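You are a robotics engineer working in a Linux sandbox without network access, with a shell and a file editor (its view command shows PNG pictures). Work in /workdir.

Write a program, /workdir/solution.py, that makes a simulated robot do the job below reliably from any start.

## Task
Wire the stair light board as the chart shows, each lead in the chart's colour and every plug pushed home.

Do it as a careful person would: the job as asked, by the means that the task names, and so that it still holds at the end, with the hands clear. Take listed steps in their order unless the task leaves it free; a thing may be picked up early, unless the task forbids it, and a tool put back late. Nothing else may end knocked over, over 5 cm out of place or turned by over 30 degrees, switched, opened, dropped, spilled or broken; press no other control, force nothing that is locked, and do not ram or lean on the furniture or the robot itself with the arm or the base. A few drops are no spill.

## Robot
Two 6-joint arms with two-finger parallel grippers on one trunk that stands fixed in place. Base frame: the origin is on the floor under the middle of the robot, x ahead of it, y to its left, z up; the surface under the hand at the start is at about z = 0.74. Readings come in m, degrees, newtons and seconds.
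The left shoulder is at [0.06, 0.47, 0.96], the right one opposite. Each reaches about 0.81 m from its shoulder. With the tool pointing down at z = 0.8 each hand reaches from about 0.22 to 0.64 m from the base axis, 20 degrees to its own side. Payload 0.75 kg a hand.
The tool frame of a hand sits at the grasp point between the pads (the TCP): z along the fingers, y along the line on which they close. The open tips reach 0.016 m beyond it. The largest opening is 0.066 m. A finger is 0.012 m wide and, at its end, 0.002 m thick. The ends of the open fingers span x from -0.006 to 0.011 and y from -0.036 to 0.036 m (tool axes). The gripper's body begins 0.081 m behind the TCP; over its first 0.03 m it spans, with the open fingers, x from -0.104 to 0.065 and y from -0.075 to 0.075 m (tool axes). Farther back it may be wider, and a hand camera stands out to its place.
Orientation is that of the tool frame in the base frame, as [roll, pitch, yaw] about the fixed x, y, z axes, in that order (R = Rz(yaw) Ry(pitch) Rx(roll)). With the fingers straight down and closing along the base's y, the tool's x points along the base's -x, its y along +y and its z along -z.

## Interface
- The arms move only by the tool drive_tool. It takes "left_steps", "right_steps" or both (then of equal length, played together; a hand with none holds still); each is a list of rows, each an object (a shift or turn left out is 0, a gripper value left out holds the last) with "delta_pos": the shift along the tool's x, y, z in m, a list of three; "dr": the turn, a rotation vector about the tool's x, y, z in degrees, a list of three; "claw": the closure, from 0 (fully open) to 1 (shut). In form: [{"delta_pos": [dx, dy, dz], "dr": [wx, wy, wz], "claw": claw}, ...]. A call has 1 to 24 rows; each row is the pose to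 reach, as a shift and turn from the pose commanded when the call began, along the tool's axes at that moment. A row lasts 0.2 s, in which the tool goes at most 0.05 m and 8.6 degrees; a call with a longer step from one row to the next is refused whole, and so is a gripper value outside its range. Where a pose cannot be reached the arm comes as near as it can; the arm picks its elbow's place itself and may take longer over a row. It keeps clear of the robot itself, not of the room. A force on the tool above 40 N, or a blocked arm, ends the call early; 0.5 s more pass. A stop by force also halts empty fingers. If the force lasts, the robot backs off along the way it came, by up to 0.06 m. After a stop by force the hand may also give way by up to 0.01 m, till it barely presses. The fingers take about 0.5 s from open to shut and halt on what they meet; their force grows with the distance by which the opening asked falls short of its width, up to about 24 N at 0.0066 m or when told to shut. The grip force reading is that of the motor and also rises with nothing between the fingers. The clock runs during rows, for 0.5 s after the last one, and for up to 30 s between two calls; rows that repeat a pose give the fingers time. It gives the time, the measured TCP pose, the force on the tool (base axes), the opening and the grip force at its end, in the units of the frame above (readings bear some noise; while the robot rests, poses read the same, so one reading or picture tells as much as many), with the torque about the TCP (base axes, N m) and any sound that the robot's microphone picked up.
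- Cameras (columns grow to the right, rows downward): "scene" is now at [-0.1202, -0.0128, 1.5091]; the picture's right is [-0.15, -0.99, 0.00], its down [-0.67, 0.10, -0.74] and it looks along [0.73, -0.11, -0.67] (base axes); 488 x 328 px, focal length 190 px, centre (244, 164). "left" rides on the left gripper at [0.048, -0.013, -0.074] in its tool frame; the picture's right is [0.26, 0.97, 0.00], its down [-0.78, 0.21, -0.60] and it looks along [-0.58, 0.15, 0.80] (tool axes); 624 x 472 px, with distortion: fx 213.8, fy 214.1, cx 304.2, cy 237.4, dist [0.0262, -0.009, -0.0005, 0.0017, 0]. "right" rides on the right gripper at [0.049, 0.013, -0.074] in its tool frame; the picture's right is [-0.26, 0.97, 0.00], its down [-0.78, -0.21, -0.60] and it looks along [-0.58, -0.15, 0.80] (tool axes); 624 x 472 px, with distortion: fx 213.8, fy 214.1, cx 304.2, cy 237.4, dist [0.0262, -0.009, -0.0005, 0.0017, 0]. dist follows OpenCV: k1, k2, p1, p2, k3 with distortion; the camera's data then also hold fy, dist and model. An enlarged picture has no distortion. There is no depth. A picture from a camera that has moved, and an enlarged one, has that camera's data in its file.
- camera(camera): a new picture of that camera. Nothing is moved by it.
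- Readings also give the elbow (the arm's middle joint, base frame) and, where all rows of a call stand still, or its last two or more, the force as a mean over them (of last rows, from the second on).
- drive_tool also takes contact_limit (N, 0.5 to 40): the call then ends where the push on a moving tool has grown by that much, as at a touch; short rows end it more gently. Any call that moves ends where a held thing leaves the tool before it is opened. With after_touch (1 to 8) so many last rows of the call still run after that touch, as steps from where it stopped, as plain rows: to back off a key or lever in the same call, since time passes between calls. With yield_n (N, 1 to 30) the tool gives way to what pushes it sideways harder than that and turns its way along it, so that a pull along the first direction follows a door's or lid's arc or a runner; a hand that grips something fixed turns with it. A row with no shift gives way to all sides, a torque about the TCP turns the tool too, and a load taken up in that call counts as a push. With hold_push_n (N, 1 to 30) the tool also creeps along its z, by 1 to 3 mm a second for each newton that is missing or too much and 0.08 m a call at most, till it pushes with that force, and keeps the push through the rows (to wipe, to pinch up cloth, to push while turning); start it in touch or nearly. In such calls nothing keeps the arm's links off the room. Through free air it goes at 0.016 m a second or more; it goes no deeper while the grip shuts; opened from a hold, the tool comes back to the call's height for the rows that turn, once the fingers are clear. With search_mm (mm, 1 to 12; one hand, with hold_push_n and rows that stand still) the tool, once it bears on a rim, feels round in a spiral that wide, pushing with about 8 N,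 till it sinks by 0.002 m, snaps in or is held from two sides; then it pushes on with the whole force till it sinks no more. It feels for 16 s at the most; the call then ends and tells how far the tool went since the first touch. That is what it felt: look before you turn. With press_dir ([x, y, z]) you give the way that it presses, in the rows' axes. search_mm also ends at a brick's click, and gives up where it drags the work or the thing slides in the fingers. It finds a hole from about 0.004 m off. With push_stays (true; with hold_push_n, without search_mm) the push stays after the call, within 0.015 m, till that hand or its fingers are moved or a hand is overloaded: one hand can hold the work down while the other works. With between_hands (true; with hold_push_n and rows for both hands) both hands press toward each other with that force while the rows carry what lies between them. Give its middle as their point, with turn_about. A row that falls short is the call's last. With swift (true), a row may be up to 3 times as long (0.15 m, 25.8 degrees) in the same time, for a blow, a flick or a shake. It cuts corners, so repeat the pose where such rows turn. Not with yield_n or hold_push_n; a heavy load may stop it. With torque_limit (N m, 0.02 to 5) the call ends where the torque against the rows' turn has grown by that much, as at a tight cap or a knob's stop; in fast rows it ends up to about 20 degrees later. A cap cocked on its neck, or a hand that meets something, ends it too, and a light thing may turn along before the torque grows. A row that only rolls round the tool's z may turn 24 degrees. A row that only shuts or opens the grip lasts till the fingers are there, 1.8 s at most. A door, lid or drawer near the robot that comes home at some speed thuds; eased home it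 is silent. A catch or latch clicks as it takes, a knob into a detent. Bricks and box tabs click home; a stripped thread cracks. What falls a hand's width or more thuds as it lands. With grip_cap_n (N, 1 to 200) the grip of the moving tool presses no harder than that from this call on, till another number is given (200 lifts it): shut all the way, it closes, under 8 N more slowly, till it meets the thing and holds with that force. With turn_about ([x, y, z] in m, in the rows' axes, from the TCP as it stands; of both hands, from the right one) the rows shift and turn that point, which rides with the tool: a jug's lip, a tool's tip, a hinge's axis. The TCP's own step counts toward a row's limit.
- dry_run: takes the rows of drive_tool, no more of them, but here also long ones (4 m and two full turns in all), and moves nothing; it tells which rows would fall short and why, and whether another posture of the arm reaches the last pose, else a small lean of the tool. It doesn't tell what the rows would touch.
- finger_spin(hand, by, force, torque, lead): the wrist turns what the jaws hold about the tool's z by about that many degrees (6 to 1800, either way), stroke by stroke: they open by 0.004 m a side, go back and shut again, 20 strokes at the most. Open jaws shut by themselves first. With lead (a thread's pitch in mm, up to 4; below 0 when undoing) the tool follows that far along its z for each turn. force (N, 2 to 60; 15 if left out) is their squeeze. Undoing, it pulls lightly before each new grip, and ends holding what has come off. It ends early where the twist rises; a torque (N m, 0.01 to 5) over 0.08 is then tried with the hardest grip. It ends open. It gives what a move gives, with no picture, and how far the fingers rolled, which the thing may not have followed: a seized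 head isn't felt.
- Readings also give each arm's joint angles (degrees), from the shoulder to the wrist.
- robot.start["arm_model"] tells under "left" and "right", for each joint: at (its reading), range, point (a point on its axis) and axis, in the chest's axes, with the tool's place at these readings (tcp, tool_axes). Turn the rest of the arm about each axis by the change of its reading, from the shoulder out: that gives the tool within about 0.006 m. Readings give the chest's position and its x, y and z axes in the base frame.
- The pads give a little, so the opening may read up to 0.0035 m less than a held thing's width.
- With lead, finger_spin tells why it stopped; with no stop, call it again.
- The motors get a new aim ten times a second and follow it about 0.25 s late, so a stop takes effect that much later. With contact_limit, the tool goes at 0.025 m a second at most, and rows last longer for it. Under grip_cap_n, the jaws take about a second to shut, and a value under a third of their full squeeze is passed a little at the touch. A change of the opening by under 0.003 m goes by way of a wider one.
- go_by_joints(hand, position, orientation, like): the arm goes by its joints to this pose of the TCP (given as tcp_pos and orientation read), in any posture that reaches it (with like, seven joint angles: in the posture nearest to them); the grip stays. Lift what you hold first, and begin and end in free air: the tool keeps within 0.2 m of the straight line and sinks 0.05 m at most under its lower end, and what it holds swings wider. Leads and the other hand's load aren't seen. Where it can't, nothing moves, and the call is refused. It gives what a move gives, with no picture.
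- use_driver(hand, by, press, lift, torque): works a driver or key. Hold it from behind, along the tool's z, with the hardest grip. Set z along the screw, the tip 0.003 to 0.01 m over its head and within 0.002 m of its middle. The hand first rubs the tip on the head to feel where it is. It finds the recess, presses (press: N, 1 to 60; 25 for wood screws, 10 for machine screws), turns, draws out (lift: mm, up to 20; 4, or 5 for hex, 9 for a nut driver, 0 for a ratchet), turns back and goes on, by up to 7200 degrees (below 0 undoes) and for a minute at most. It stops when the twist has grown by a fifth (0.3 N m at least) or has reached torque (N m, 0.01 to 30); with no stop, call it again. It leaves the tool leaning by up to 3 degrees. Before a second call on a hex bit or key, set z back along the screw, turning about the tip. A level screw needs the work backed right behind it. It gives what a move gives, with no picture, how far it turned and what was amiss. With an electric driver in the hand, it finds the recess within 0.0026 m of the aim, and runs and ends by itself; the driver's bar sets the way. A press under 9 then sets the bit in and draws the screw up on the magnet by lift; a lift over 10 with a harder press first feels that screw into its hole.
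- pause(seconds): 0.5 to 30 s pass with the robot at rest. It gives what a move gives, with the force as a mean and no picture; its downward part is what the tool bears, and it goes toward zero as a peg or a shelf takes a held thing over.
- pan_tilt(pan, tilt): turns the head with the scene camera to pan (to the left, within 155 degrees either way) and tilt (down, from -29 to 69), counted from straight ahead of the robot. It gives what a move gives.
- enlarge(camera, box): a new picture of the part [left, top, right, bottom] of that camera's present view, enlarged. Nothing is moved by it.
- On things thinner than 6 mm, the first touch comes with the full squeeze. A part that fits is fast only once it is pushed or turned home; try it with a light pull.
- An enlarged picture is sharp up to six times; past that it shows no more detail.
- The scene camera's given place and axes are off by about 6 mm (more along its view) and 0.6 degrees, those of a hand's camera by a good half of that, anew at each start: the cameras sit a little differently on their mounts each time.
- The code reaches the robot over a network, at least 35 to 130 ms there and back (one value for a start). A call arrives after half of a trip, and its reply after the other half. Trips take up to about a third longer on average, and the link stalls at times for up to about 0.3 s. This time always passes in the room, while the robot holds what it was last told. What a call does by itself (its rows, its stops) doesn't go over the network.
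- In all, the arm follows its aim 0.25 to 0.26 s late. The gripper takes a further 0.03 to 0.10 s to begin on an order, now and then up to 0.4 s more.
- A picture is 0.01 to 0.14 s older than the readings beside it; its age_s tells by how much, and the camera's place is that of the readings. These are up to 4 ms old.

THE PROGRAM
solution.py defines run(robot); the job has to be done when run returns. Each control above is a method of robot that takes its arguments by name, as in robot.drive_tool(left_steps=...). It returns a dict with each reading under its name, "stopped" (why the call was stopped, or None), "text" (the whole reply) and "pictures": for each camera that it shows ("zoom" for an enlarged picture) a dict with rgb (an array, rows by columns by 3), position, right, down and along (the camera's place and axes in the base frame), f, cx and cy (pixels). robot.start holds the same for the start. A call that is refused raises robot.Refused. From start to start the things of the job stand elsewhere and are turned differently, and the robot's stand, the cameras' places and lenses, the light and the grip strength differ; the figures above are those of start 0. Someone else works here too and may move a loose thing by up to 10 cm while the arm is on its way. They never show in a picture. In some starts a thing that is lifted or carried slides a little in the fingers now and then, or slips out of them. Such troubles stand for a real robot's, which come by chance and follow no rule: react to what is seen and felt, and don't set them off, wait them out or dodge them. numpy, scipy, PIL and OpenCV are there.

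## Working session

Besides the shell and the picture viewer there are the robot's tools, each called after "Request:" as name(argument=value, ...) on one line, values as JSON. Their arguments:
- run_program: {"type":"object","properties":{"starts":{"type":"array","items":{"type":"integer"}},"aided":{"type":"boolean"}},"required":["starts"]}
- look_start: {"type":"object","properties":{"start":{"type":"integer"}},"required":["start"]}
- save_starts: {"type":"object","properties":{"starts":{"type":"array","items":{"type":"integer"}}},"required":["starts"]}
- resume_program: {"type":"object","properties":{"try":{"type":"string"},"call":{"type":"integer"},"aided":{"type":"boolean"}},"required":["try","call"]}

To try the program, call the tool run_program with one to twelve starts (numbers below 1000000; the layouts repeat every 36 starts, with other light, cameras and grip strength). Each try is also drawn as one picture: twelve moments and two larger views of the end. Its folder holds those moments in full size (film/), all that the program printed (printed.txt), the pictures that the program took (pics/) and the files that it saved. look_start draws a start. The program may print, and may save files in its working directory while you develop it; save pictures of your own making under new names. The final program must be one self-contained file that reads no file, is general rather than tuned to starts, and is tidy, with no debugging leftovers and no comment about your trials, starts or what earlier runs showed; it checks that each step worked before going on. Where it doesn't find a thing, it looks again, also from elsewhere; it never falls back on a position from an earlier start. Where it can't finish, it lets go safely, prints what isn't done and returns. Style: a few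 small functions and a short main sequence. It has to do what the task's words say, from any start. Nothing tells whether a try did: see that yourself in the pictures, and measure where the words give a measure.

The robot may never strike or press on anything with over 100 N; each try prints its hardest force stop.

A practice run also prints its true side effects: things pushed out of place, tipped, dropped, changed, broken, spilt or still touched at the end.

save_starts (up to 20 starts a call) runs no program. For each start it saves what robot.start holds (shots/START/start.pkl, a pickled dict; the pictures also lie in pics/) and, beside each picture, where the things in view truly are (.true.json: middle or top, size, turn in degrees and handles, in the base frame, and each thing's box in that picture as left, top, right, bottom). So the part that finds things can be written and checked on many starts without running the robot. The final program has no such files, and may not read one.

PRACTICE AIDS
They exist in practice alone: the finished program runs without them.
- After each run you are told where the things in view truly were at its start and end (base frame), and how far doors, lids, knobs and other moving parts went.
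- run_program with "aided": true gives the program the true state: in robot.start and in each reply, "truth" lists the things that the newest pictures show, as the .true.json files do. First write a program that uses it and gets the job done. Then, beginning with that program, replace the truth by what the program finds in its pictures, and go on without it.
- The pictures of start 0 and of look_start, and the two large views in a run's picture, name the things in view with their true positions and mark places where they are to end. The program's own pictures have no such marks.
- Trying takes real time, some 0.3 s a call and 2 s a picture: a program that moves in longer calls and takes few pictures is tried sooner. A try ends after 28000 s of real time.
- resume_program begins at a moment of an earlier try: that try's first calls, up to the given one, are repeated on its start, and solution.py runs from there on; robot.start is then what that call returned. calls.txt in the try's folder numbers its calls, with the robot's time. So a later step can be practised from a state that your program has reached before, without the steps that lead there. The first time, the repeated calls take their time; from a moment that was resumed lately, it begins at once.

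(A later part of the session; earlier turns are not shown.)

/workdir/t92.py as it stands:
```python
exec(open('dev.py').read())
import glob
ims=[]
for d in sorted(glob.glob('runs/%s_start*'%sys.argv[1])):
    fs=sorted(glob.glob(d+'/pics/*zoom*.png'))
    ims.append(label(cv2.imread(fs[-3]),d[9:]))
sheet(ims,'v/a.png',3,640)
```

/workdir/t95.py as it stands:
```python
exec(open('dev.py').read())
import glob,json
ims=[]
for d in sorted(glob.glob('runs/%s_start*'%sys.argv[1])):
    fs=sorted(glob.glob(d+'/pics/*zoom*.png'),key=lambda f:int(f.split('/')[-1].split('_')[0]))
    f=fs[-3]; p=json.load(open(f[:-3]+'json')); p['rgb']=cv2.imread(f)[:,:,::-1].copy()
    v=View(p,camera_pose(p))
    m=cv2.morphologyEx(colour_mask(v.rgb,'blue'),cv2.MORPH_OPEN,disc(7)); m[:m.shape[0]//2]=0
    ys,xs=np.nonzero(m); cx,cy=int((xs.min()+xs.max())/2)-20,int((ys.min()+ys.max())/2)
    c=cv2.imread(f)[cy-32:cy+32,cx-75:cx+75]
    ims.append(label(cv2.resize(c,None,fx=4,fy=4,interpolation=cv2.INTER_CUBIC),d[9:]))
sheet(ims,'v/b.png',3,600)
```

View /workdir/v/a.png

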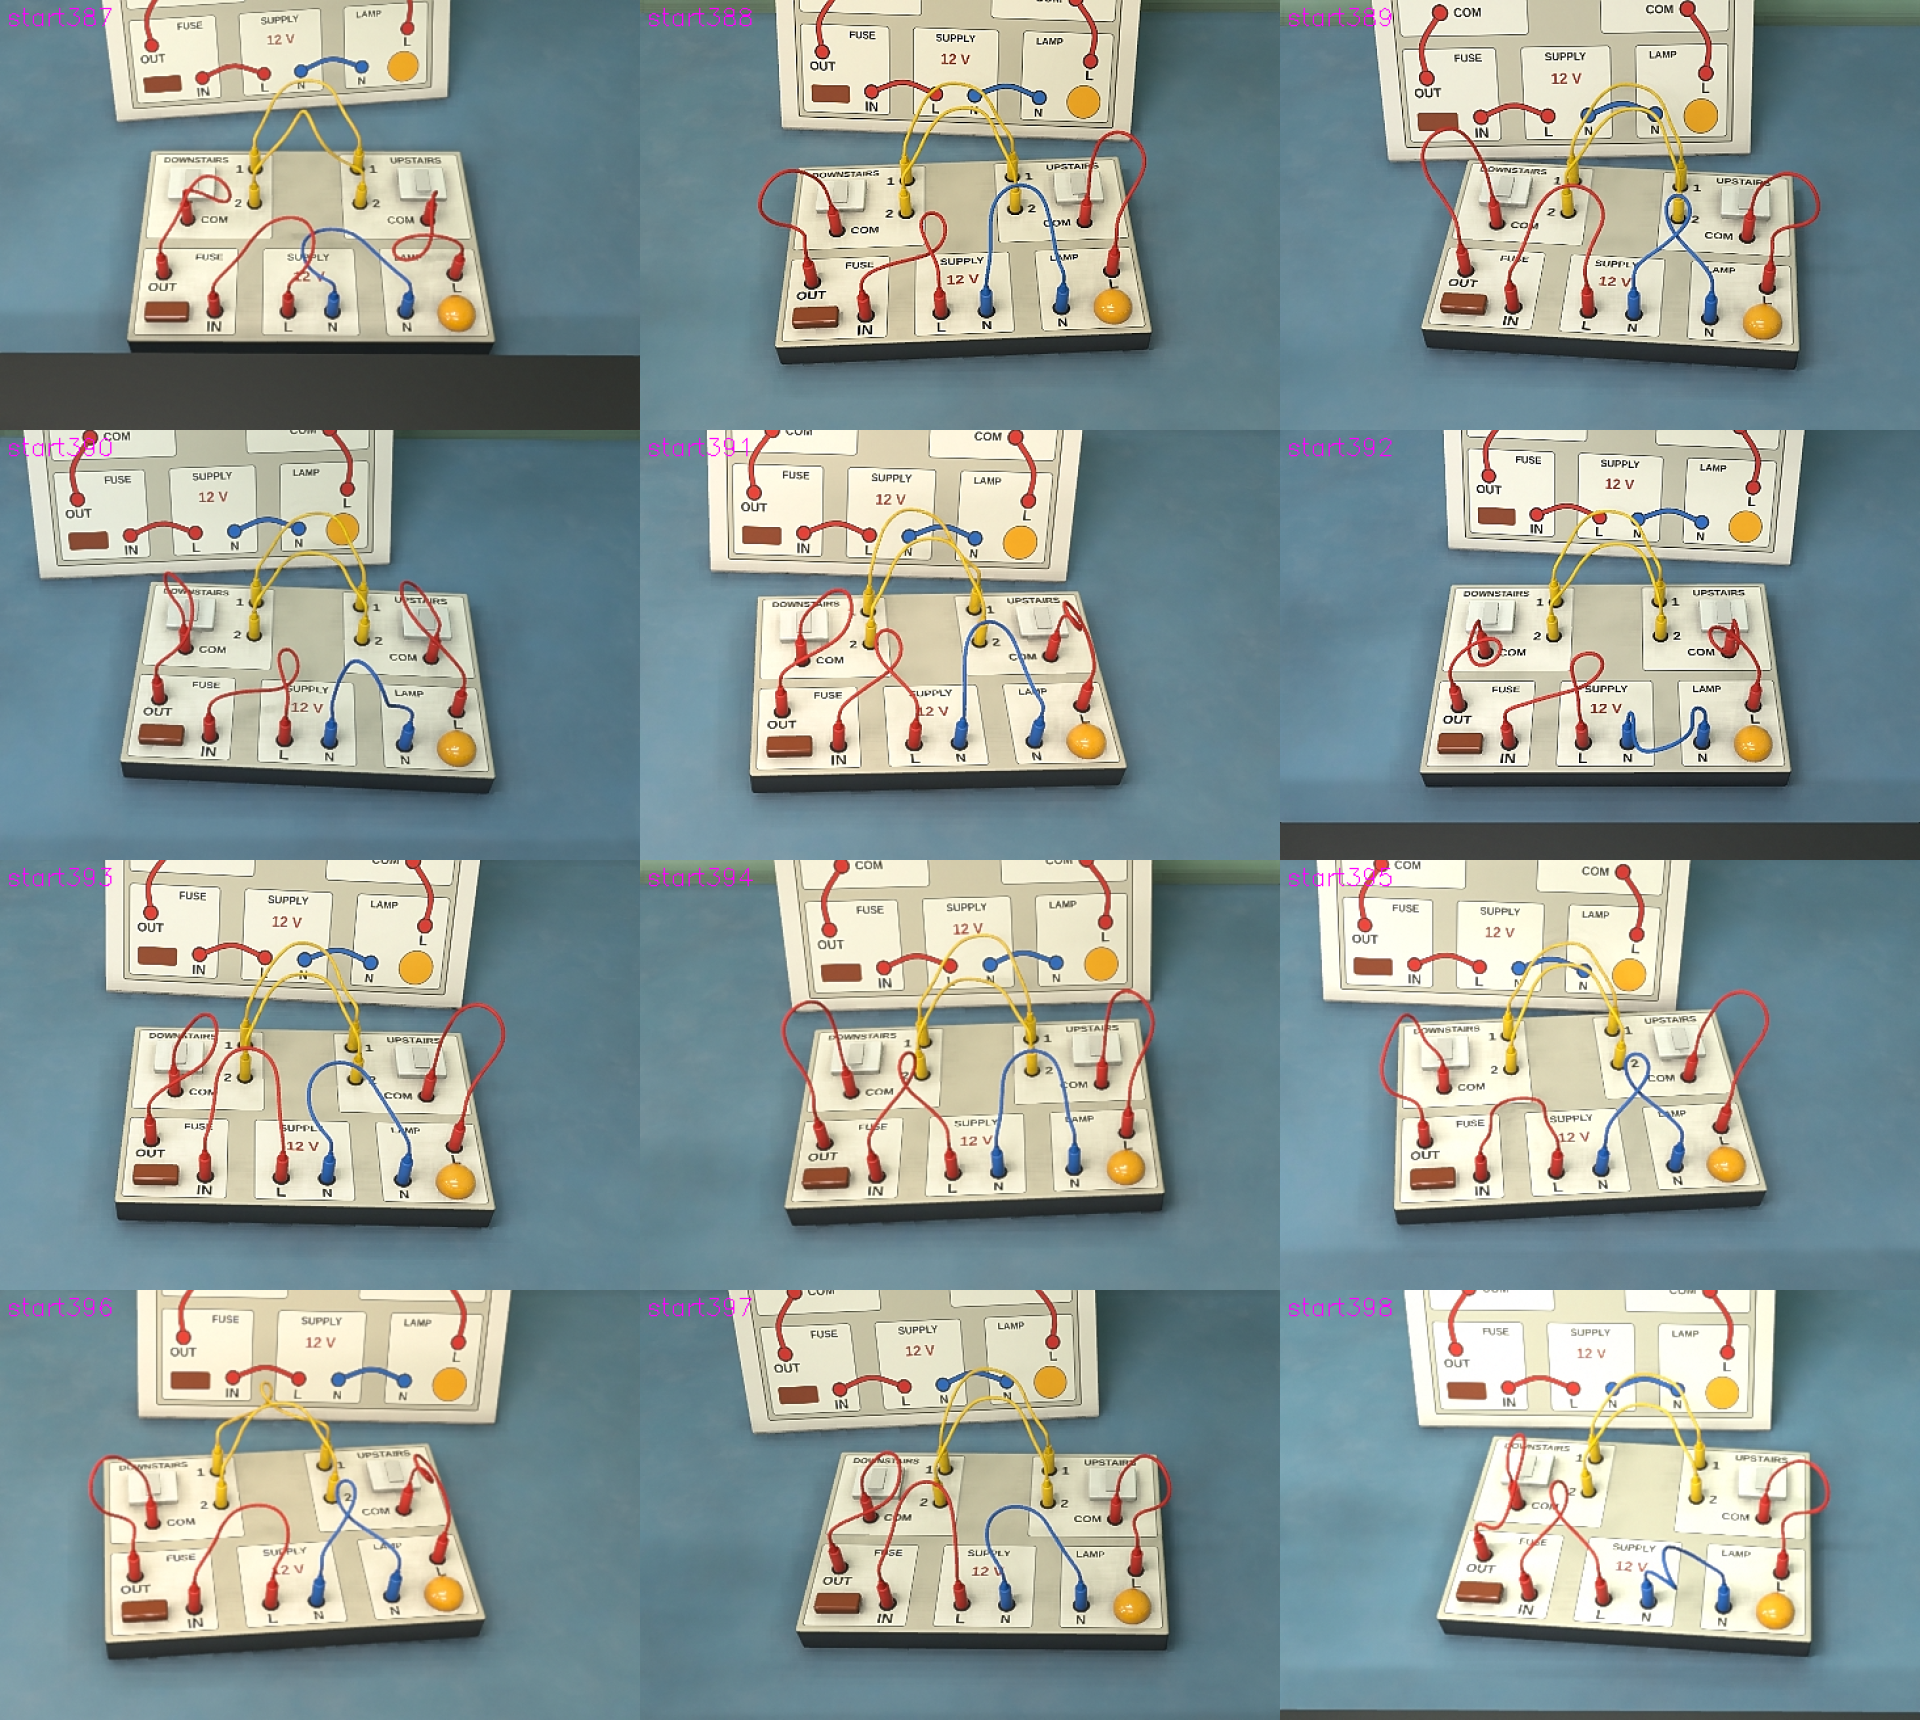

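View /workdir/v/b.png

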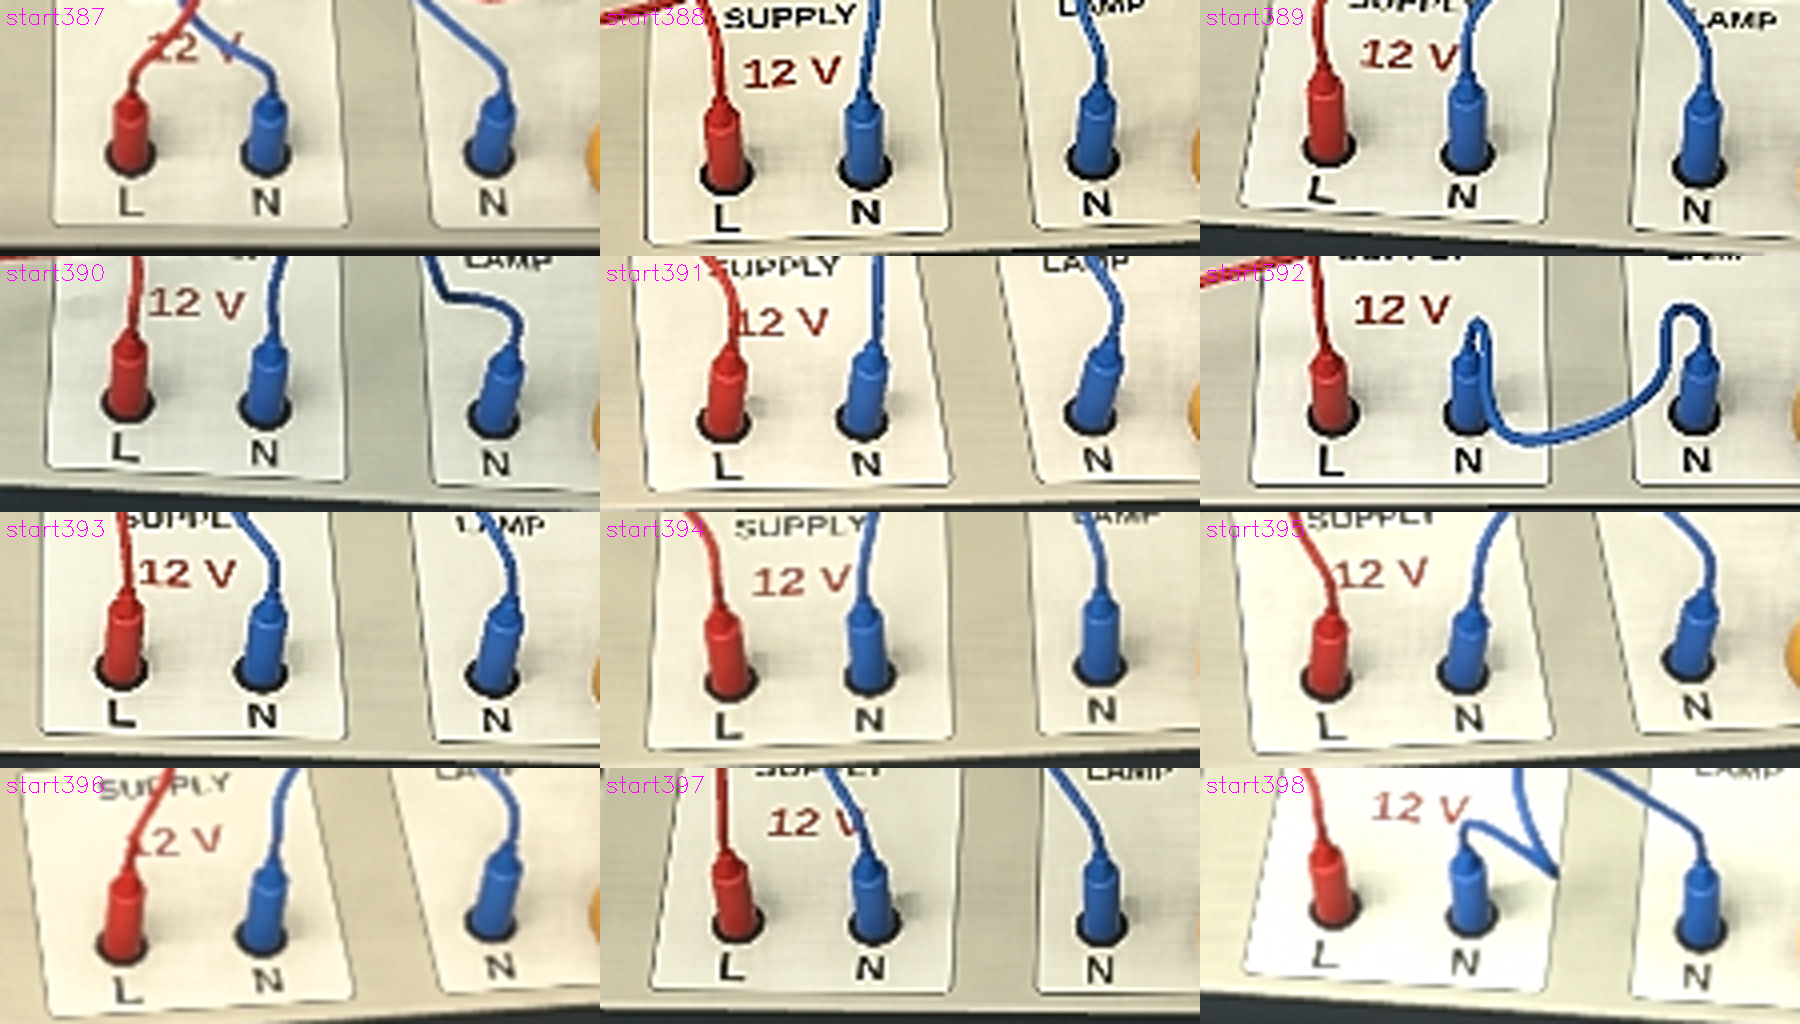

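Request:
run_program(starts=[399,400,401,402,403,404,405,406,407,408,409,410])

```text
start 399: the program ran to its end; ended at 772 s after 656 calls; force stops 0; side effects: none; picture: runs/047_start399/film.png
truly, at the start (base frame, m): red lead middle [0.482, 0.205, 0.743]; red plug middle [0.399, 0.198, 0.746], turned -71.0 degrees; red plug middle [0.412, 0.159, 0.746], turned -71.0 degrees; red lead middle [0.57, -0.389, 0.743]; red plug middle [0.488, -0.371, 0.746], turned -88.0 degrees; yellow lead middle [0.636, 0.244, 0.743]; yellow plug middle [0.556, 0.252, 0.746], turned -79.0 degrees; yellow plug middle [0.558, 0.211, 0.746], turned -80.0 degrees; yellow lead middle [0.675, -0.297, 0.743]; yellow plug middle [0.592, -0.289, 0.746], turned -80.0 degrees; yellow plug middle [0.599, -0.33, 0.746], turned -80.0 degrees; red lead middle [0.479, 0.313, 0.743]; red plug middle [0.396, 0.323, 0.746], turned -82.0 degrees; red plug middle [0.402, 0.281, 0.746], turned -82.0 degrees; blue lead middle [0.461, -0.456, 0.743]; blue plug middle [0.388, -0.415, 0.746], turned -105.0 degrees
truly, at the end (base frame, m): red lead middle [0.472, 0.085, 0.847]; red plug middle [0.438, 0.079, 0.789], turned -130.0 degrees; red plug middle [0.506, 0.063, 0.789], turned -3.0 degrees; red lead middle [0.482, -0.2, 0.858]; red plug middle [0.456, -0.221, 0.789], turned 167.0 degrees; red plug middle [0.521, -0.197, 0.789], turned -84.0 degrees; yellow lead middle [0.614, -0.063, 0.847]; yellow plug middle [0.58, -0.005, 0.789], turned -155.0 degrees; yellow plug middle [0.587, -0.121, 0.789], turned -37.0 degrees; yellow lead middle [0.562, -0.062, 0.854]; yellow plug middle [0.532, -0.008, 0.789], turned -118.0 degrees; yellow plug middle [0.539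, -0.124, 0.789], turned -49.0 degrees; red lead middle [0.41, -0.009, 0.861]; red plug middle [0.402, -0.052, 0.789], turned -123.0 degrees; red plug middle [0.398, 0.021, 0.789], turned -28.0 degrees; blue lead middle [0.44, -0.123, 0.838]
All the leads are plugged home.

start 400: the program ran to its end; ended at 813 s after 613 calls; force stops 0; side effects: none; picture: runs/047_start400/film.png
truly, at the start (base frame, m): red lead middle [0.505, 0.204, 0.743]; red plug middle [0.428, 0.238, 0.746], turned -99.0 degrees; red plug middle [0.422, 0.197, 0.746], turned -99.0 degrees; red lead middle [0.561, -0.351, 0.743]; yellow lead middle [0.6, 0.317, 0.743]; yellow plug middle [0.517, 0.31, 0.746], turned -70.0 degrees; yellow plug middle [0.531, 0.271, 0.746], turned -70.0 degrees; yellow lead middle [0.473, -0.283, 0.743]; yellow plug middle [0.389, -0.286, 0.746], turned -73.0 degrees; yellow plug middle [0.401, -0.326, 0.746], turned -73.0 degrees; red lead middle [0.418, 0.39, 0.743]; red plug middle [0.345, 0.432, 0.746], turned -105.0 degrees; red plug middle [0.334, 0.391, 0.746], turned -105.0 degrees; blue lead middle [0.362, -0.353, 0.743]; blue plug middle [0.277, -0.363, 0.746], turned -52.0 degrees; blue plug middle [0.303, -0.396, 0.746], turned -52.0 degrees
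truly, at the end (base frame, m): red lead middle [0.437, 0.122, 0.849]; red plug middle [0.403, 0.119, 0.789], turned -130.0 degrees; red plug middle [0.47, 0.099, 0.789], turned -24.0 degrees; red lead middle [0.43, -0.161, 0.858]; red plug middle [0.403, -0.181, 0.789], turned 171.0 degrees; red plug middle [0.47, -0.161, 0.789], turned -50.0 degrees; yellow lead middle [0.575, -0.029, 0.836]; yellow plug middle [0.54, 0.027, 0.789], turned -140.0 degrees; yellow plug middle [0.54, -0.089, 0.789], turned -30.0 degrees; yellow lead middle [0.525, -0.032, 0.845]; yellow plug middle [0.492, 0.027, 0.789], turned -160.0 degrees; yellow plug middle [0.492, -0.089, 0.789], turned -59.0 degrees; red lead middle [0.37, 0.018, 0.81]; red plug middle [0.36, -0.009, 0.789], turned -79.0 degrees; red plug middle [0.36, 0.064, 0.789], turned -134.0 degrees; blue lead middle [0.367, -0.097, 0.812]
All the leads are plugged home.

start 401: the program ran to its end; ended at 712 s after 585 calls; force stops 0; side effects: none; picture: runs/047_start401/film.png
truly, at the start (base frame, m): red lead middle [0.49, 0.25, 0.744]; red plug middle [0.407, 0.252, 0.746], turned -75.0 degrees; red plug middle [0.416, 0.21, 0.746], turned -78.0 degrees; red lead middle [0.522, -0.323, 0.743]; red plug middle [0.438, -0.325, 0.746], turned -72.0 degrees; red plug middle [0.451, -0.365, 0.746], turned -72.0 degrees; yellow lead middle [0.447, 0.294, 0.743]; yellow plug middle [0.38, 0.344, 0.746], turned -112.0 degrees; yellow plug middle [0.364, 0.305, 0.746], turned -112.0 degrees; yellow lead middle [0.589, -0.262, 0.743]; yellow plug middle [0.515, -0.248, 0.746], turned -83.0 degrees; yellow plug middle [0.52, -0.289, 0.746], turned -83.0 degrees; red lead middle [0.664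, 0.443, 0.743]; red plug middle [0.594, 0.397, 0.746], turned -71.0 degrees; blue lead middle [0.64, -0.369, 0.743]; blue plug middle [0.587, -0.433, 0.746], turned -54.0 degrees
truly, at the end (base frame, m): red lead middle [0.322, 0.027, 0.857]; red plug middle [0.329, 0.07, 0.789], turned -161.0 degrees; red plug middle [0.336, -0.002, 0.789], turned 96.0 degrees; red lead middle [0.441, -0.164, 0.865]; red plug middle [0.462, -0.142, 0.789], turned -155.0 degrees; red plug middle [0.397, -0.169, 0.788], turned -72.0 degrees; yellow lead middle [0.547, -0.005, 0.85]; yellow plug middle [0.512, 0.052, 0.789], turned -143.0 degrees; yellow plug middle [0.524, -0.063, 0.789], turned -28.0 degrees; yellow lead middle [0.463, 0.005, 0.852]; yellow plug middle [0.476, -0.068, 0.789], turned -53.0 degrees; yellow plug middle [0.464, 0.047, 0.789], turned 35.0 degrees; red lead middle [0.411, 0.131, 0.865]; red plug middle [0.366, 0.129, 0.788], turned -135.0 degrees; red plug middle [0.435, 0.117, 0.789], turned -7.0 degrees; blue lead middle [0.347, -0.089, 0.863]
All the leads are plugged home.

start 402: the program ran to its end; ended at 705 s after 557 calls; force stops 0; side effects: none; picture: runs/047_start402/film.png
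truly, at the start (base frame, m): red lead middle [0.453, 0.177, 0.743]; red plug middle [0.387, 0.224, 0.746], turned -118.0 degrees; red plug middle [0.368, 0.187, 0.746], turned -118.0 degrees; red lead middle [0.461, -0.352, 0.743]; red plug middle [0.385, -0.316, 0.746], turned -101.0 degrees; red plug middle [0.377, -0.357, 0.746], turned -101.0 degrees; yellow lead middle [0.531, 0.29, 0.743]; yellow plug middle [0.457, 0.328, 0.746], turned -102.0 degrees; yellow plug middle [0.448, 0.287, 0.746], turned -102.0 degrees; yellow lead middle [0.38, -0.285, 0.743]; yellow plug middle [0.302, -0.261, 0.746], turned -95.0 degrees; yellow plug middle [0.298, -0.303, 0.746], turned -95.0 degrees; red lead middle [0.558, 0.443, 0.743]; red plug middle [0.474, 0.438, 0.746], turned -72.0 degrees; blue lead middle [0.554, -0.483, 0.743]; blue plug middle [0.503, -0.416, 0.746], turned -128.0 degrees
truly, at the end (base frame, m): red lead middle [0.381, 0.079, 0.852]; red plug middle [0.399, 0.097, 0.788], turned -144.0 degrees; red plug middle [0.332, 0.116, 0.788], turned -128.0 degrees; red lead middle [0.356, -0.159, 0.852]; red plug middle [0.335, -0.183, 0.789], turned 164.0 degrees; red plug middle [0.402, -0.163, 0.789], turned -40.0 degrees; yellow lead middle [0.505, -0.03, 0.839]; yellow plug middle [0.47, 0.026, 0.789], turned -128.0 degrees; yellow plug middle [0.471, -0.09, 0.789], turned -5.0 degrees; yellow lead middle [0.457, -0.03, 0.837]; yellow plug middle [0.422, 0.025, 0.789], turned -165.0 degrees; yellow plug middle [0.423, -0.091, 0.789], turned -36.0 degrees; red lead middle [0.261, 0.025, 0.83]; red plug middle [0.289, 0.061, 0.789], turned -163.0 degrees; red plug middle [0.29, -0.012, 0.789], turned 63.0 degrees; blue lead middle [0.29, -0.091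, 0.861]
All the leads are plugged home.

start 403: the program ran to its end; ended at 782 s after 630 calls; force stops 0; side effects: none; picture: runs/047_start403/film.png
truly, at the start (base frame, m): red lead middle [0.609, 0.285, 0.743]; red plug middle [0.526, 0.295, 0.746], turned -82.0 degrees; red plug middle [0.531, 0.253, 0.746], turned -82.0 degrees; red lead middle [0.463, -0.357, 0.743]; red plug middle [0.392, -0.311, 0.746], turned -108.0 degrees; red plug middle [0.379, -0.351, 0.746], turned -108.0 degrees; yellow lead middle [0.657, 0.348, 0.743]; yellow plug middle [0.582, 0.376, 0.746], turned -102.0 degrees; yellow plug middle [0.573, 0.335, 0.746], turned -102.0 degrees; yellow lead middle [0.554, -0.224, 0.743]; yellow plug middle [0.471, -0.215, 0.746], turned -81.0 degrees; red lead middle [0.442, 0.524, 0.743]; red plug middle [0.365, 0.49, 0.746], turned -52.0 degrees; red plug middle [0.391, 0.457, 0.746], turned -52.0 degrees; blue lead middle [0.638, -0.429, 0.743]; wiring board middle [0.466, 0.036, 0.767], turned -94.0 degrees
truly, at the end (base frame, m): red lead middle [0.476, 0.184, 0.865]; red plug middle [0.432, 0.189, 0.789], turned -121.0 degrees; red plug middle [0.497, 0.164, 0.789], turned 5.0 degrees; red lead middle [0.456, -0.118, 0.863]; red plug middle [0.479, -0.096, 0.789], turned -173.0 degrees; red plug middle [0.411, -0.111, 0.789], turned -72.0 degrees; yellow lead middle [0.536, 0.034, 0.854]; yellow plug middle [0.514, 0.091, 0.789], turned -115.0 degrees; yellow plug middle [0.506, -0.025, 0.789], turned -20.0 degrees; yellow lead middle [0.593, 0.026, 0.836]; yellow plug middle [0.562, 0.087, 0.789], turned -164.0 degrees; yellow plug middle [0.554, -0.029, 0.789], turned -29.0 degrees; red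 lead middle [0.421, 0.099, 0.841]; red plug middle [0.385, 0.137, 0.789], turned -126.0 degrees; red plug middle [0.38, 0.064, 0.789], turned -10.0 degrees; blue lead middle [0.403, -0.019, 0.849]
All the leads are plugged home.

start 404: the program ran to its end; ended at 729 s after 600 calls; force stops 0; side effects: none; picture: runs/047_start404/film.png
truly, at the start (base frame, m): red lead middle [0.673, 0.317, 0.743]; red plug middle [0.59, 0.328, 0.746], turned -83.0 degrees; red plug middle [0.595, 0.287, 0.746], turned -83.0 degrees; red lead middle [0.485, -0.229, 0.743]; red plug middle [0.402, -0.236, 0.746], turned -71.0 degrees; red plug middle [0.415, -0.275, 0.746], turned -71.0 degrees; yellow lead middle [0.543, 0.452, 0.743]; yellow plug middle [0.465, 0.423, 0.746], turned -55.0 degrees; yellow plug middle [0.489, 0.389, 0.746], turned -55.0 degrees; yellow lead middle [0.607, -0.215, 0.743]; yellow plug middle [0.548, -0.156, 0.746], turned -121.0 degrees; yellow plug middle [0.527, -0.192, 0.746], turned -121.0 degrees; red lead middle [0.678, 0.491, 0.743]; red plug middle [0.595, 0.489, 0.746], turned -103.0 degrees; blue lead middle [0.579, -0.416, 0.743]; wiring board middle [0.522, 0.079, 0.767], turned -92.0 degrees
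truly, at the end (base frame, m): red lead middle [0.526, 0.224, 0.866]; red plug middle [0.482, 0.23, 0.788], turned -128.0 degrees; red plug middle [0.548, 0.208, 0.789], turned -8.0 degrees; red lead middle [0.519, -0.07, 0.864]; red plug middle [0.541, -0.052, 0.789], turned -157.0 degrees; red plug middle [0.473, -0.07, 0.789], turned -70.0 degrees; yellow lead middle [0.649, 0.073, 0.839]; yellow plug middle [0.616, 0.134, 0.789], turned -126.0 degrees; yellow plug middle [0.613, 0.018, 0.789], turned -89.0 degrees; yellow lead middle [0.601, 0.077, 0.838]; yellow plug middle [0.568, 0.135, 0.789], turned -150.0 degrees; yellow plug middle [0.565, 0.02, 0.789], turned -22.0 degrees; red lead middle [0.433, 0.132, 0.866]; red plug middle [0.435, 0.103, 0.789], turned 118.0 degrees; red plug middle [0.437, 0.176, 0.789], turned -140.0 degrees; blue lead middle [0.429, 0.013, 0.86]
All the leads are plugged home.

start 405: the program ran to its end; ended at 798 s after 650 calls; force stops 0; side effects: none; picture: runs/047_start405/film.png
truly, at the start (base frame, m): red lead middle [0.454, 0.171, 0.743]; red plug middle [0.371, 0.183, 0.746], turned -84.0 degrees; red plug middle [0.375, 0.142, 0.746], turned -84.0 degrees; red lead middle [0.396, -0.361, 0.743]; red plug middle [0.331, -0.306, 0.746], turned -113.0 degrees; red plug middle [0.314, -0.345, 0.746], turned -113.0 degrees; yellow lead middle [0.481, 0.252, 0.743]; yellow plug middle [0.398, 0.261, 0.746], turned -81.0 degrees; yellow plug middle [0.404, 0.219, 0.746], turned -81.0 degrees; yellow lead middle [0.487, -0.303, 0.743]; yellow plug middle [0.405, -0.286, 0.746], turned -87.0 degrees; yellow plug middle [0.407, -0.328, 0.746], turned -87.0 degrees; red lead middle [0.383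, 0.357, 0.743]; red plug middle [0.3, 0.362, 0.746], turned -79.0 degrees; red plug middle [0.308, 0.321, 0.746], turned -79.0 degrees; blue plug middle [0.388, -0.407, 0.746], turned -100.0 degrees
truly, at the end (base frame, m): red lead middle [0.392, 0.077, 0.864]; red plug middle [0.345, 0.075, 0.788], turned -120.0 degrees; red plug middle [0.413, 0.057, 0.788], turned -15.0 degrees; red lead middle [0.381, -0.201, 0.857]; red plug middle [0.355, -0.225, 0.789], turned 174.0 degrees; red plug middle [0.421, -0.203, 0.789], turned -44.0 degrees; yellow lead middle [0.522, -0.069, 0.832]; yellow plug middle [0.485, -0.013, 0.789], turned -162.0 degrees; yellow plug middle [0.489, -0.129, 0.789], turned -22.0 degrees; yellow lead middle [0.473, -0.073, 0.836]; yellow plug middle [0.437, -0.014, 0.789], turned 163.0 degrees; yellow plug middle [0.441, -0.13, 0.789], turned -38.0 degrees; red lead middle [0.332, -0.02, 0.857]; red plug middle [0.304, 0.019, 0.789], turned -173.0 degrees; red plug middle [0.307, -0.055, 0.789], turned 18.0 degrees; blue lead middle [0.312, -0.101, 0.822]
yellow lead: the yellow plug has slipped in the fingers
All the leads are plugged home.

start 406: the program ran to its end; ended at 700 s after 585 calls; force stops 0; side effects: none; picture: runs/047_start406/film.png
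truly, at the start (base frame, m): red lead middle [0.567, 0.153, 0.743]; red plug middle [0.487, 0.18, 0.746], turned -94.0 degrees; red plug middle [0.484, 0.138, 0.746], turned -94.0 degrees; red lead middle [0.505, -0.442, 0.743]; red plug middle [0.447, -0.382, 0.746], turned -122.0 degrees; red plug middle [0.425, -0.417, 0.746], turned -122.0 degrees; yellow lead middle [0.408, 0.282, 0.743]; yellow plug middle [0.324, 0.277, 0.746], turned -71.0 degrees; yellow plug middle [0.338, 0.237, 0.746], turned -71.0 degrees; yellow lead middle [0.603, -0.286, 0.743]; yellow plug middle [0.521, -0.304, 0.746], turned -63.0 degrees; yellow plug middle [0.54, -0.341, 0.746], turned -63.0 degrees; red lead middle [0.587, 0.306, 0.743]; red plug middle [0.513, 0.346, 0.746], turned -104.0 degrees; red plug middle [0.503, 0.305, 0.746], turned -104.0 degrees; wiring board middle [0.494, -0.077, 0.767], turned -92.0 degrees
truly, at the end (base frame, m): red lead middle [0.486, 0.074, 0.84]; red plug middle [0.455, 0.075, 0.789], turned -129.0 degrees; red plug middle [0.521, 0.052, 0.789], turned -15.0 degrees; red lead middle [0.488, -0.229, 0.864]; red plug middle [0.511, -0.208, 0.789], turned 178.0 degrees; red plug middle [0.443, -0.225, 0.789], turned -81.0 degrees; yellow lead middle [0.619, -0.082, 0.844]; yellow plug middle [0.588, -0.023, 0.789], turned -142.0 degrees; yellow plug middle [0.584, -0.139, 0.789], turned -37.0 degrees; yellow lead middle [0.562, -0.07, 0.852]; yellow plug middle [0.54, -0.021, 0.789], turned -87.0 degrees; yellow plug middle [0.536, -0.137, 0.789], turned -36.0 degrees; red lead middle [0.445, -0.016, 0.845]; red plug middle [0.41, 0.021, 0.789], turned -149.0 degrees; red plug middle [0.407, -0.052, 0.789], turned 11.0 degrees; blue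 lead middle [0.429, -0.125, 0.851]
All the leads are plugged home.

start 407: the program ran to its end; ended at 978 s after 814 calls; force stops 0; side effects: none; picture: runs/047_start407/film.png
truly, at the start (base frame, m): red lead middle [0.382, 0.278, 0.743]; red plug middle [0.299, 0.292, 0.746], turned -85.0 degrees; red plug middle [0.303, 0.25, 0.746], turned -85.0 degrees; red lead middle [0.351, -0.225, 0.743]; red plug middle [0.272, -0.2, 0.746], turned -93.0 degrees; red plug middle [0.269, -0.242, 0.746], turned -93.0 degrees; yellow lead middle [0.49, 0.355, 0.743]; yellow plug middle [0.409, 0.376, 0.746], turned -90.0 degrees; yellow plug middle [0.409, 0.334, 0.746], turned -90.0 degrees; yellow lead middle [0.509, -0.211, 0.743]; yellow plug middle [0.429, -0.189, 0.746], turned -90.0 degrees; yellow plug middle [0.429, -0.231, 0.746], turned -90.0 degrees; red lead middle [0.573, 0.445, 0.743]; red plug middle [0.494, 0.474, 0.746], turned -96.0 degrees; red plug middle [0.49, 0.432, 0.746], turned -96.0 degrees; blue lead middle [0.479, -0.375, 0.743]
truly, at the end (base frame, m): red lead middle [0.276, 0.077, 0.832]; red plug middle [0.256, 0.138, 0.789], turned 66.0 degrees; red plug middle [0.256, 0.065, 0.789], turned -102.0 degrees; red lead middle [0.315, -0.077, 0.845]; red plug middle [0.299, -0.108, 0.789], turned -140.0 degrees; red plug middle [0.366, -0.087, 0.789], turned -50.0 degrees; yellow lead middle [0.422, 0.042, 0.837]; yellow plug middle [0.387, 0.101, 0.789], turned -143.0 degrees; yellow plug middle [0.388, -0.015, 0.789], turned 1.0 degrees; yellow lead middle [0.465, 0.044, 0.85]; yellow plug middle [0.436, 0.101, 0.789], turned -162.0 degrees; yellow plug middle [0.436, -0.015, 0.789], turned -49.0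 degrees; red lead middle [0.33, 0.155, 0.85]; red plug middle [0.298, 0.193, 0.789], turned 148.0 degrees; red plug middle [0.365, 0.173, 0.789], turned -127.0 degrees; blue lead middle [0.28, -0.005, 0.827]
red lead: the red plug has slipped in the fingers
red lead: the fingers did not get round the plug
blue lead: the blue plug has slipped in the fingers
All the leads are plugged home.

start 408: the program ran to its end; ended at 794 s after 618 calls; force stops 1, the hardest at 40 N; side effects: none; picture: runs/047_start408/film.png
truly, at the start (base frame, m): red lead middle [0.556, 0.268, 0.743]; red plug middle [0.476, 0.292, 0.746], turned -93.0 degrees; red plug middle [0.474, 0.25, 0.746], turned -93.0 degrees; red lead middle [0.53, -0.309, 0.744]; red plug middle [0.45, -0.285, 0.746], turned -93.0 degrees; red plug middle [0.448, -0.327, 0.746], turned -92.0 degrees; yellow lead middle [0.435, 0.331, 0.743]; yellow plug middle [0.357, 0.359, 0.746], turned -95.0 degrees; yellow plug middle [0.353, 0.317, 0.746], turned -95.0 degrees; yellow lead middle [0.474, -0.254, 0.743]; yellow plug middle [0.41, -0.199, 0.746], turned -116.0 degrees; yellow plug middle [0.392, -0.237, 0.746], turned -116.0 degrees; red lead middle [0.509, 0.475, 0.743]; red plug middle [0.427, 0.492, 0.746], turned -87.0 degrees; red plug middle [0.429, 0.45, 0.746], turned -87.0 degrees; wiring board middle [0.449, 0.033, 0.767], turned -96.0 degrees
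truly, at the end (base frame, m): red lead middle [0.466, 0.182, 0.864]; red plug middle [0.42, 0.187, 0.789], turned -121.0 degrees; red plug middle [0.485, 0.16, 0.788], turned -22.0 degrees; red lead middle [0.414, -0.096, 0.858]; red plug middle [0.387, -0.111, 0.789], turned -180.0 degrees; red plug middle [0.456, -0.098, 0.789], turned -70.0 degrees; yellow lead middle [0.527, 0.026, 0.841]; yellow plug middle [0.499, 0.086, 0.789], turned -133.0 degrees; yellow plug middle [0.486, -0.029, 0.789], turned -23.0 degrees; yellow lead middle [0.575, 0.018, 0.833]; yellow plug middle [0.547, 0.081, 0.789], turned -154.0 degrees; yellow plug middle [0.534, -0.034, 0.789], turned -40.0 degrees; red lead middle [0.405, 0.096, 0.844]; red plug middle [0.372, 0.137, 0.789], turned -144.0 degrees; red plug middle [0.364, 0.065, 0.789], turned -8.0 degrees; blue lead middle [0.386, -0.011, 0.84]
All the leads are plugged home.

start 409: the program ran to its end; ended at 735 s after 605 calls; force stops 0; side effects: none; picture: runs/047_start409/film.png
truly, at the start (base frame, m): red lead middle [0.506, 0.23, 0.746]; red plug middle [0.428, 0.265, 0.746], turned -94.0 degrees; red plug middle [0.425, 0.223, 0.746], turned -94.0 degrees; red lead middle [0.51, -0.324, 0.743]; red plug middle [0.428, -0.343, 0.746], turned -62.0 degrees; yellow lead middle [0.593, 0.3, 0.743]; yellow plug middle [0.51, 0.299, 0.746], turned -75.0 degrees; yellow plug middle [0.521, 0.259, 0.746], turned -75.0 degrees; yellow lead middle [0.645, -0.273, 0.743]; yellow plug middle [0.567, -0.244, 0.746], turned -96.0 degrees; yellow plug middle [0.563, -0.286, 0.746], turned -96.0 degrees; red lead middle [0.507, 0.411, 0.743]; red plug middle [0.425, 0.428, 0.746], turned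 -87.0 degrees; red plug middle [0.427, 0.386, 0.746], turned -87.0 degrees; blue lead middle [0.614, -0.404, 0.743]; wiring board middle [0.482, -0.019, 0.767], turned -83.0 degrees
truly, at the end (base frame, m): red lead middle [0.464, 0.113, 0.866]; red plug middle [0.42, 0.125, 0.789], turned -129.0 degrees; red plug middle [0.489, 0.113, 0.789], turned -40.0 degrees; red lead middle [0.487, -0.129, 0.853]; red plug middle [0.454, -0.173, 0.789], turned -75.0 degrees; red plug middle [0.519, -0.146, 0.788], turned 10.0 degrees; yellow lead middle [0.607, -0.004, 0.836]; yellow plug middle [0.567, 0.049, 0.789], turned -153.0 degrees; yellow plug middle [0.58, -0.066, 0.789], turned -15.0 degrees; yellow lead middle [0.556, -0.01, 0.848]; yellow plug middle [0.519, 0.044, 0.789], turned -160.0 degrees; yellow plug middle [0.532, -0.072, 0.789], turned -43.0 degrees; red lead middle [0.408, 0.001, 0.822]; red plug middle [0.392, -0.007, 0.789], turned -139.0 degrees; red plug middle [0.384, 0.065, 0.789], turned -97.0 degrees; blue lead middle [0.437, -0.071, 0.83]
All the leads are plugged home.

start 410: the program ran to its end; ended at 729 s after 606 calls; force stops 0; side effects: none; picture: runs/047_start410/film.png
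truly, at the start (base frame, m): red lead middle [0.526, 0.249, 0.743]; red plug middle [0.442, 0.248, 0.746], turned -75.0 degrees; red plug middle [0.453, 0.208, 0.746], turned -75.0 degrees; red lead middle [0.35, -0.297, 0.743]; red plug middle [0.267, -0.307, 0.746], turned -69.0 degrees; red plug middle [0.282, -0.346, 0.746], turned -69.0 degrees; yellow lead middle [0.414, 0.283, 0.743]; yellow plug middle [0.343, 0.323, 0.746], turned -110.0 degrees; yellow plug middle [0.329, 0.284, 0.746], turned -110.0 degrees; yellow lead middle [0.489, -0.224, 0.743]; yellow plug middle [0.408, -0.243, 0.746], turned -62.0 degrees; yellow plug middle [0.428, -0.28, 0.746], turned -62.0 degrees; red lead middle [0.45, 0.409, 0.743]; red plug middle [0.379, 0.455, 0.746], turned -108.0 degrees; red plug middle [0.366, 0.415, 0.746], turned -108.0 degrees; blue lead middle [0.528, -0.427, 0.743]
truly, at the end (base frame, m): red lead middle [0.353, 0.107, 0.854]; red plug middle [0.398, 0.113, 0.788], turned -127.0 degrees; red plug middle [0.33, 0.129, 0.788], turned -17.0 degrees; red lead middle [0.372, -0.145, 0.854]; red plug middle [0.351, -0.171, 0.789], turned -177.0 degrees; red plug middle [0.416, -0.146, 0.788], turned -40.0 degrees; yellow lead middle [0.51, -0.008, 0.841]; yellow plug middle [0.473, 0.047, 0.789], turned -140.0 degrees; yellow plug middle [0.481, -0.069, 0.789], turned -24.0 degrees; yellow lead middle [0.461, -0.012, 0.847]; yellow plug middle [0.425, 0.043, 0.789], turned -161.0 degrees; yellow plug middle [0.433, -0.073, 0.789], turned -35.0 degrees; red lead middle [0.264, 0.03, 0.811]; red plug middle [0.296, -0.002, 0.788], turned -44.0 degrees; red plug middle [0.291, 0.071, 0.789], turned -164.0 degrees; blue lead middle [0.32, -0.059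, 0.843]
All the leads are plugged home.
```

```bash
cd /workdir; cmp solution.py old/final_045.py && python3 t92.py 047; python3 t95.py 047; grep -i -B3 -A3 "stop" runs/047_start408/calls.txt | cut -c1-200
```

```text
(no output)
```

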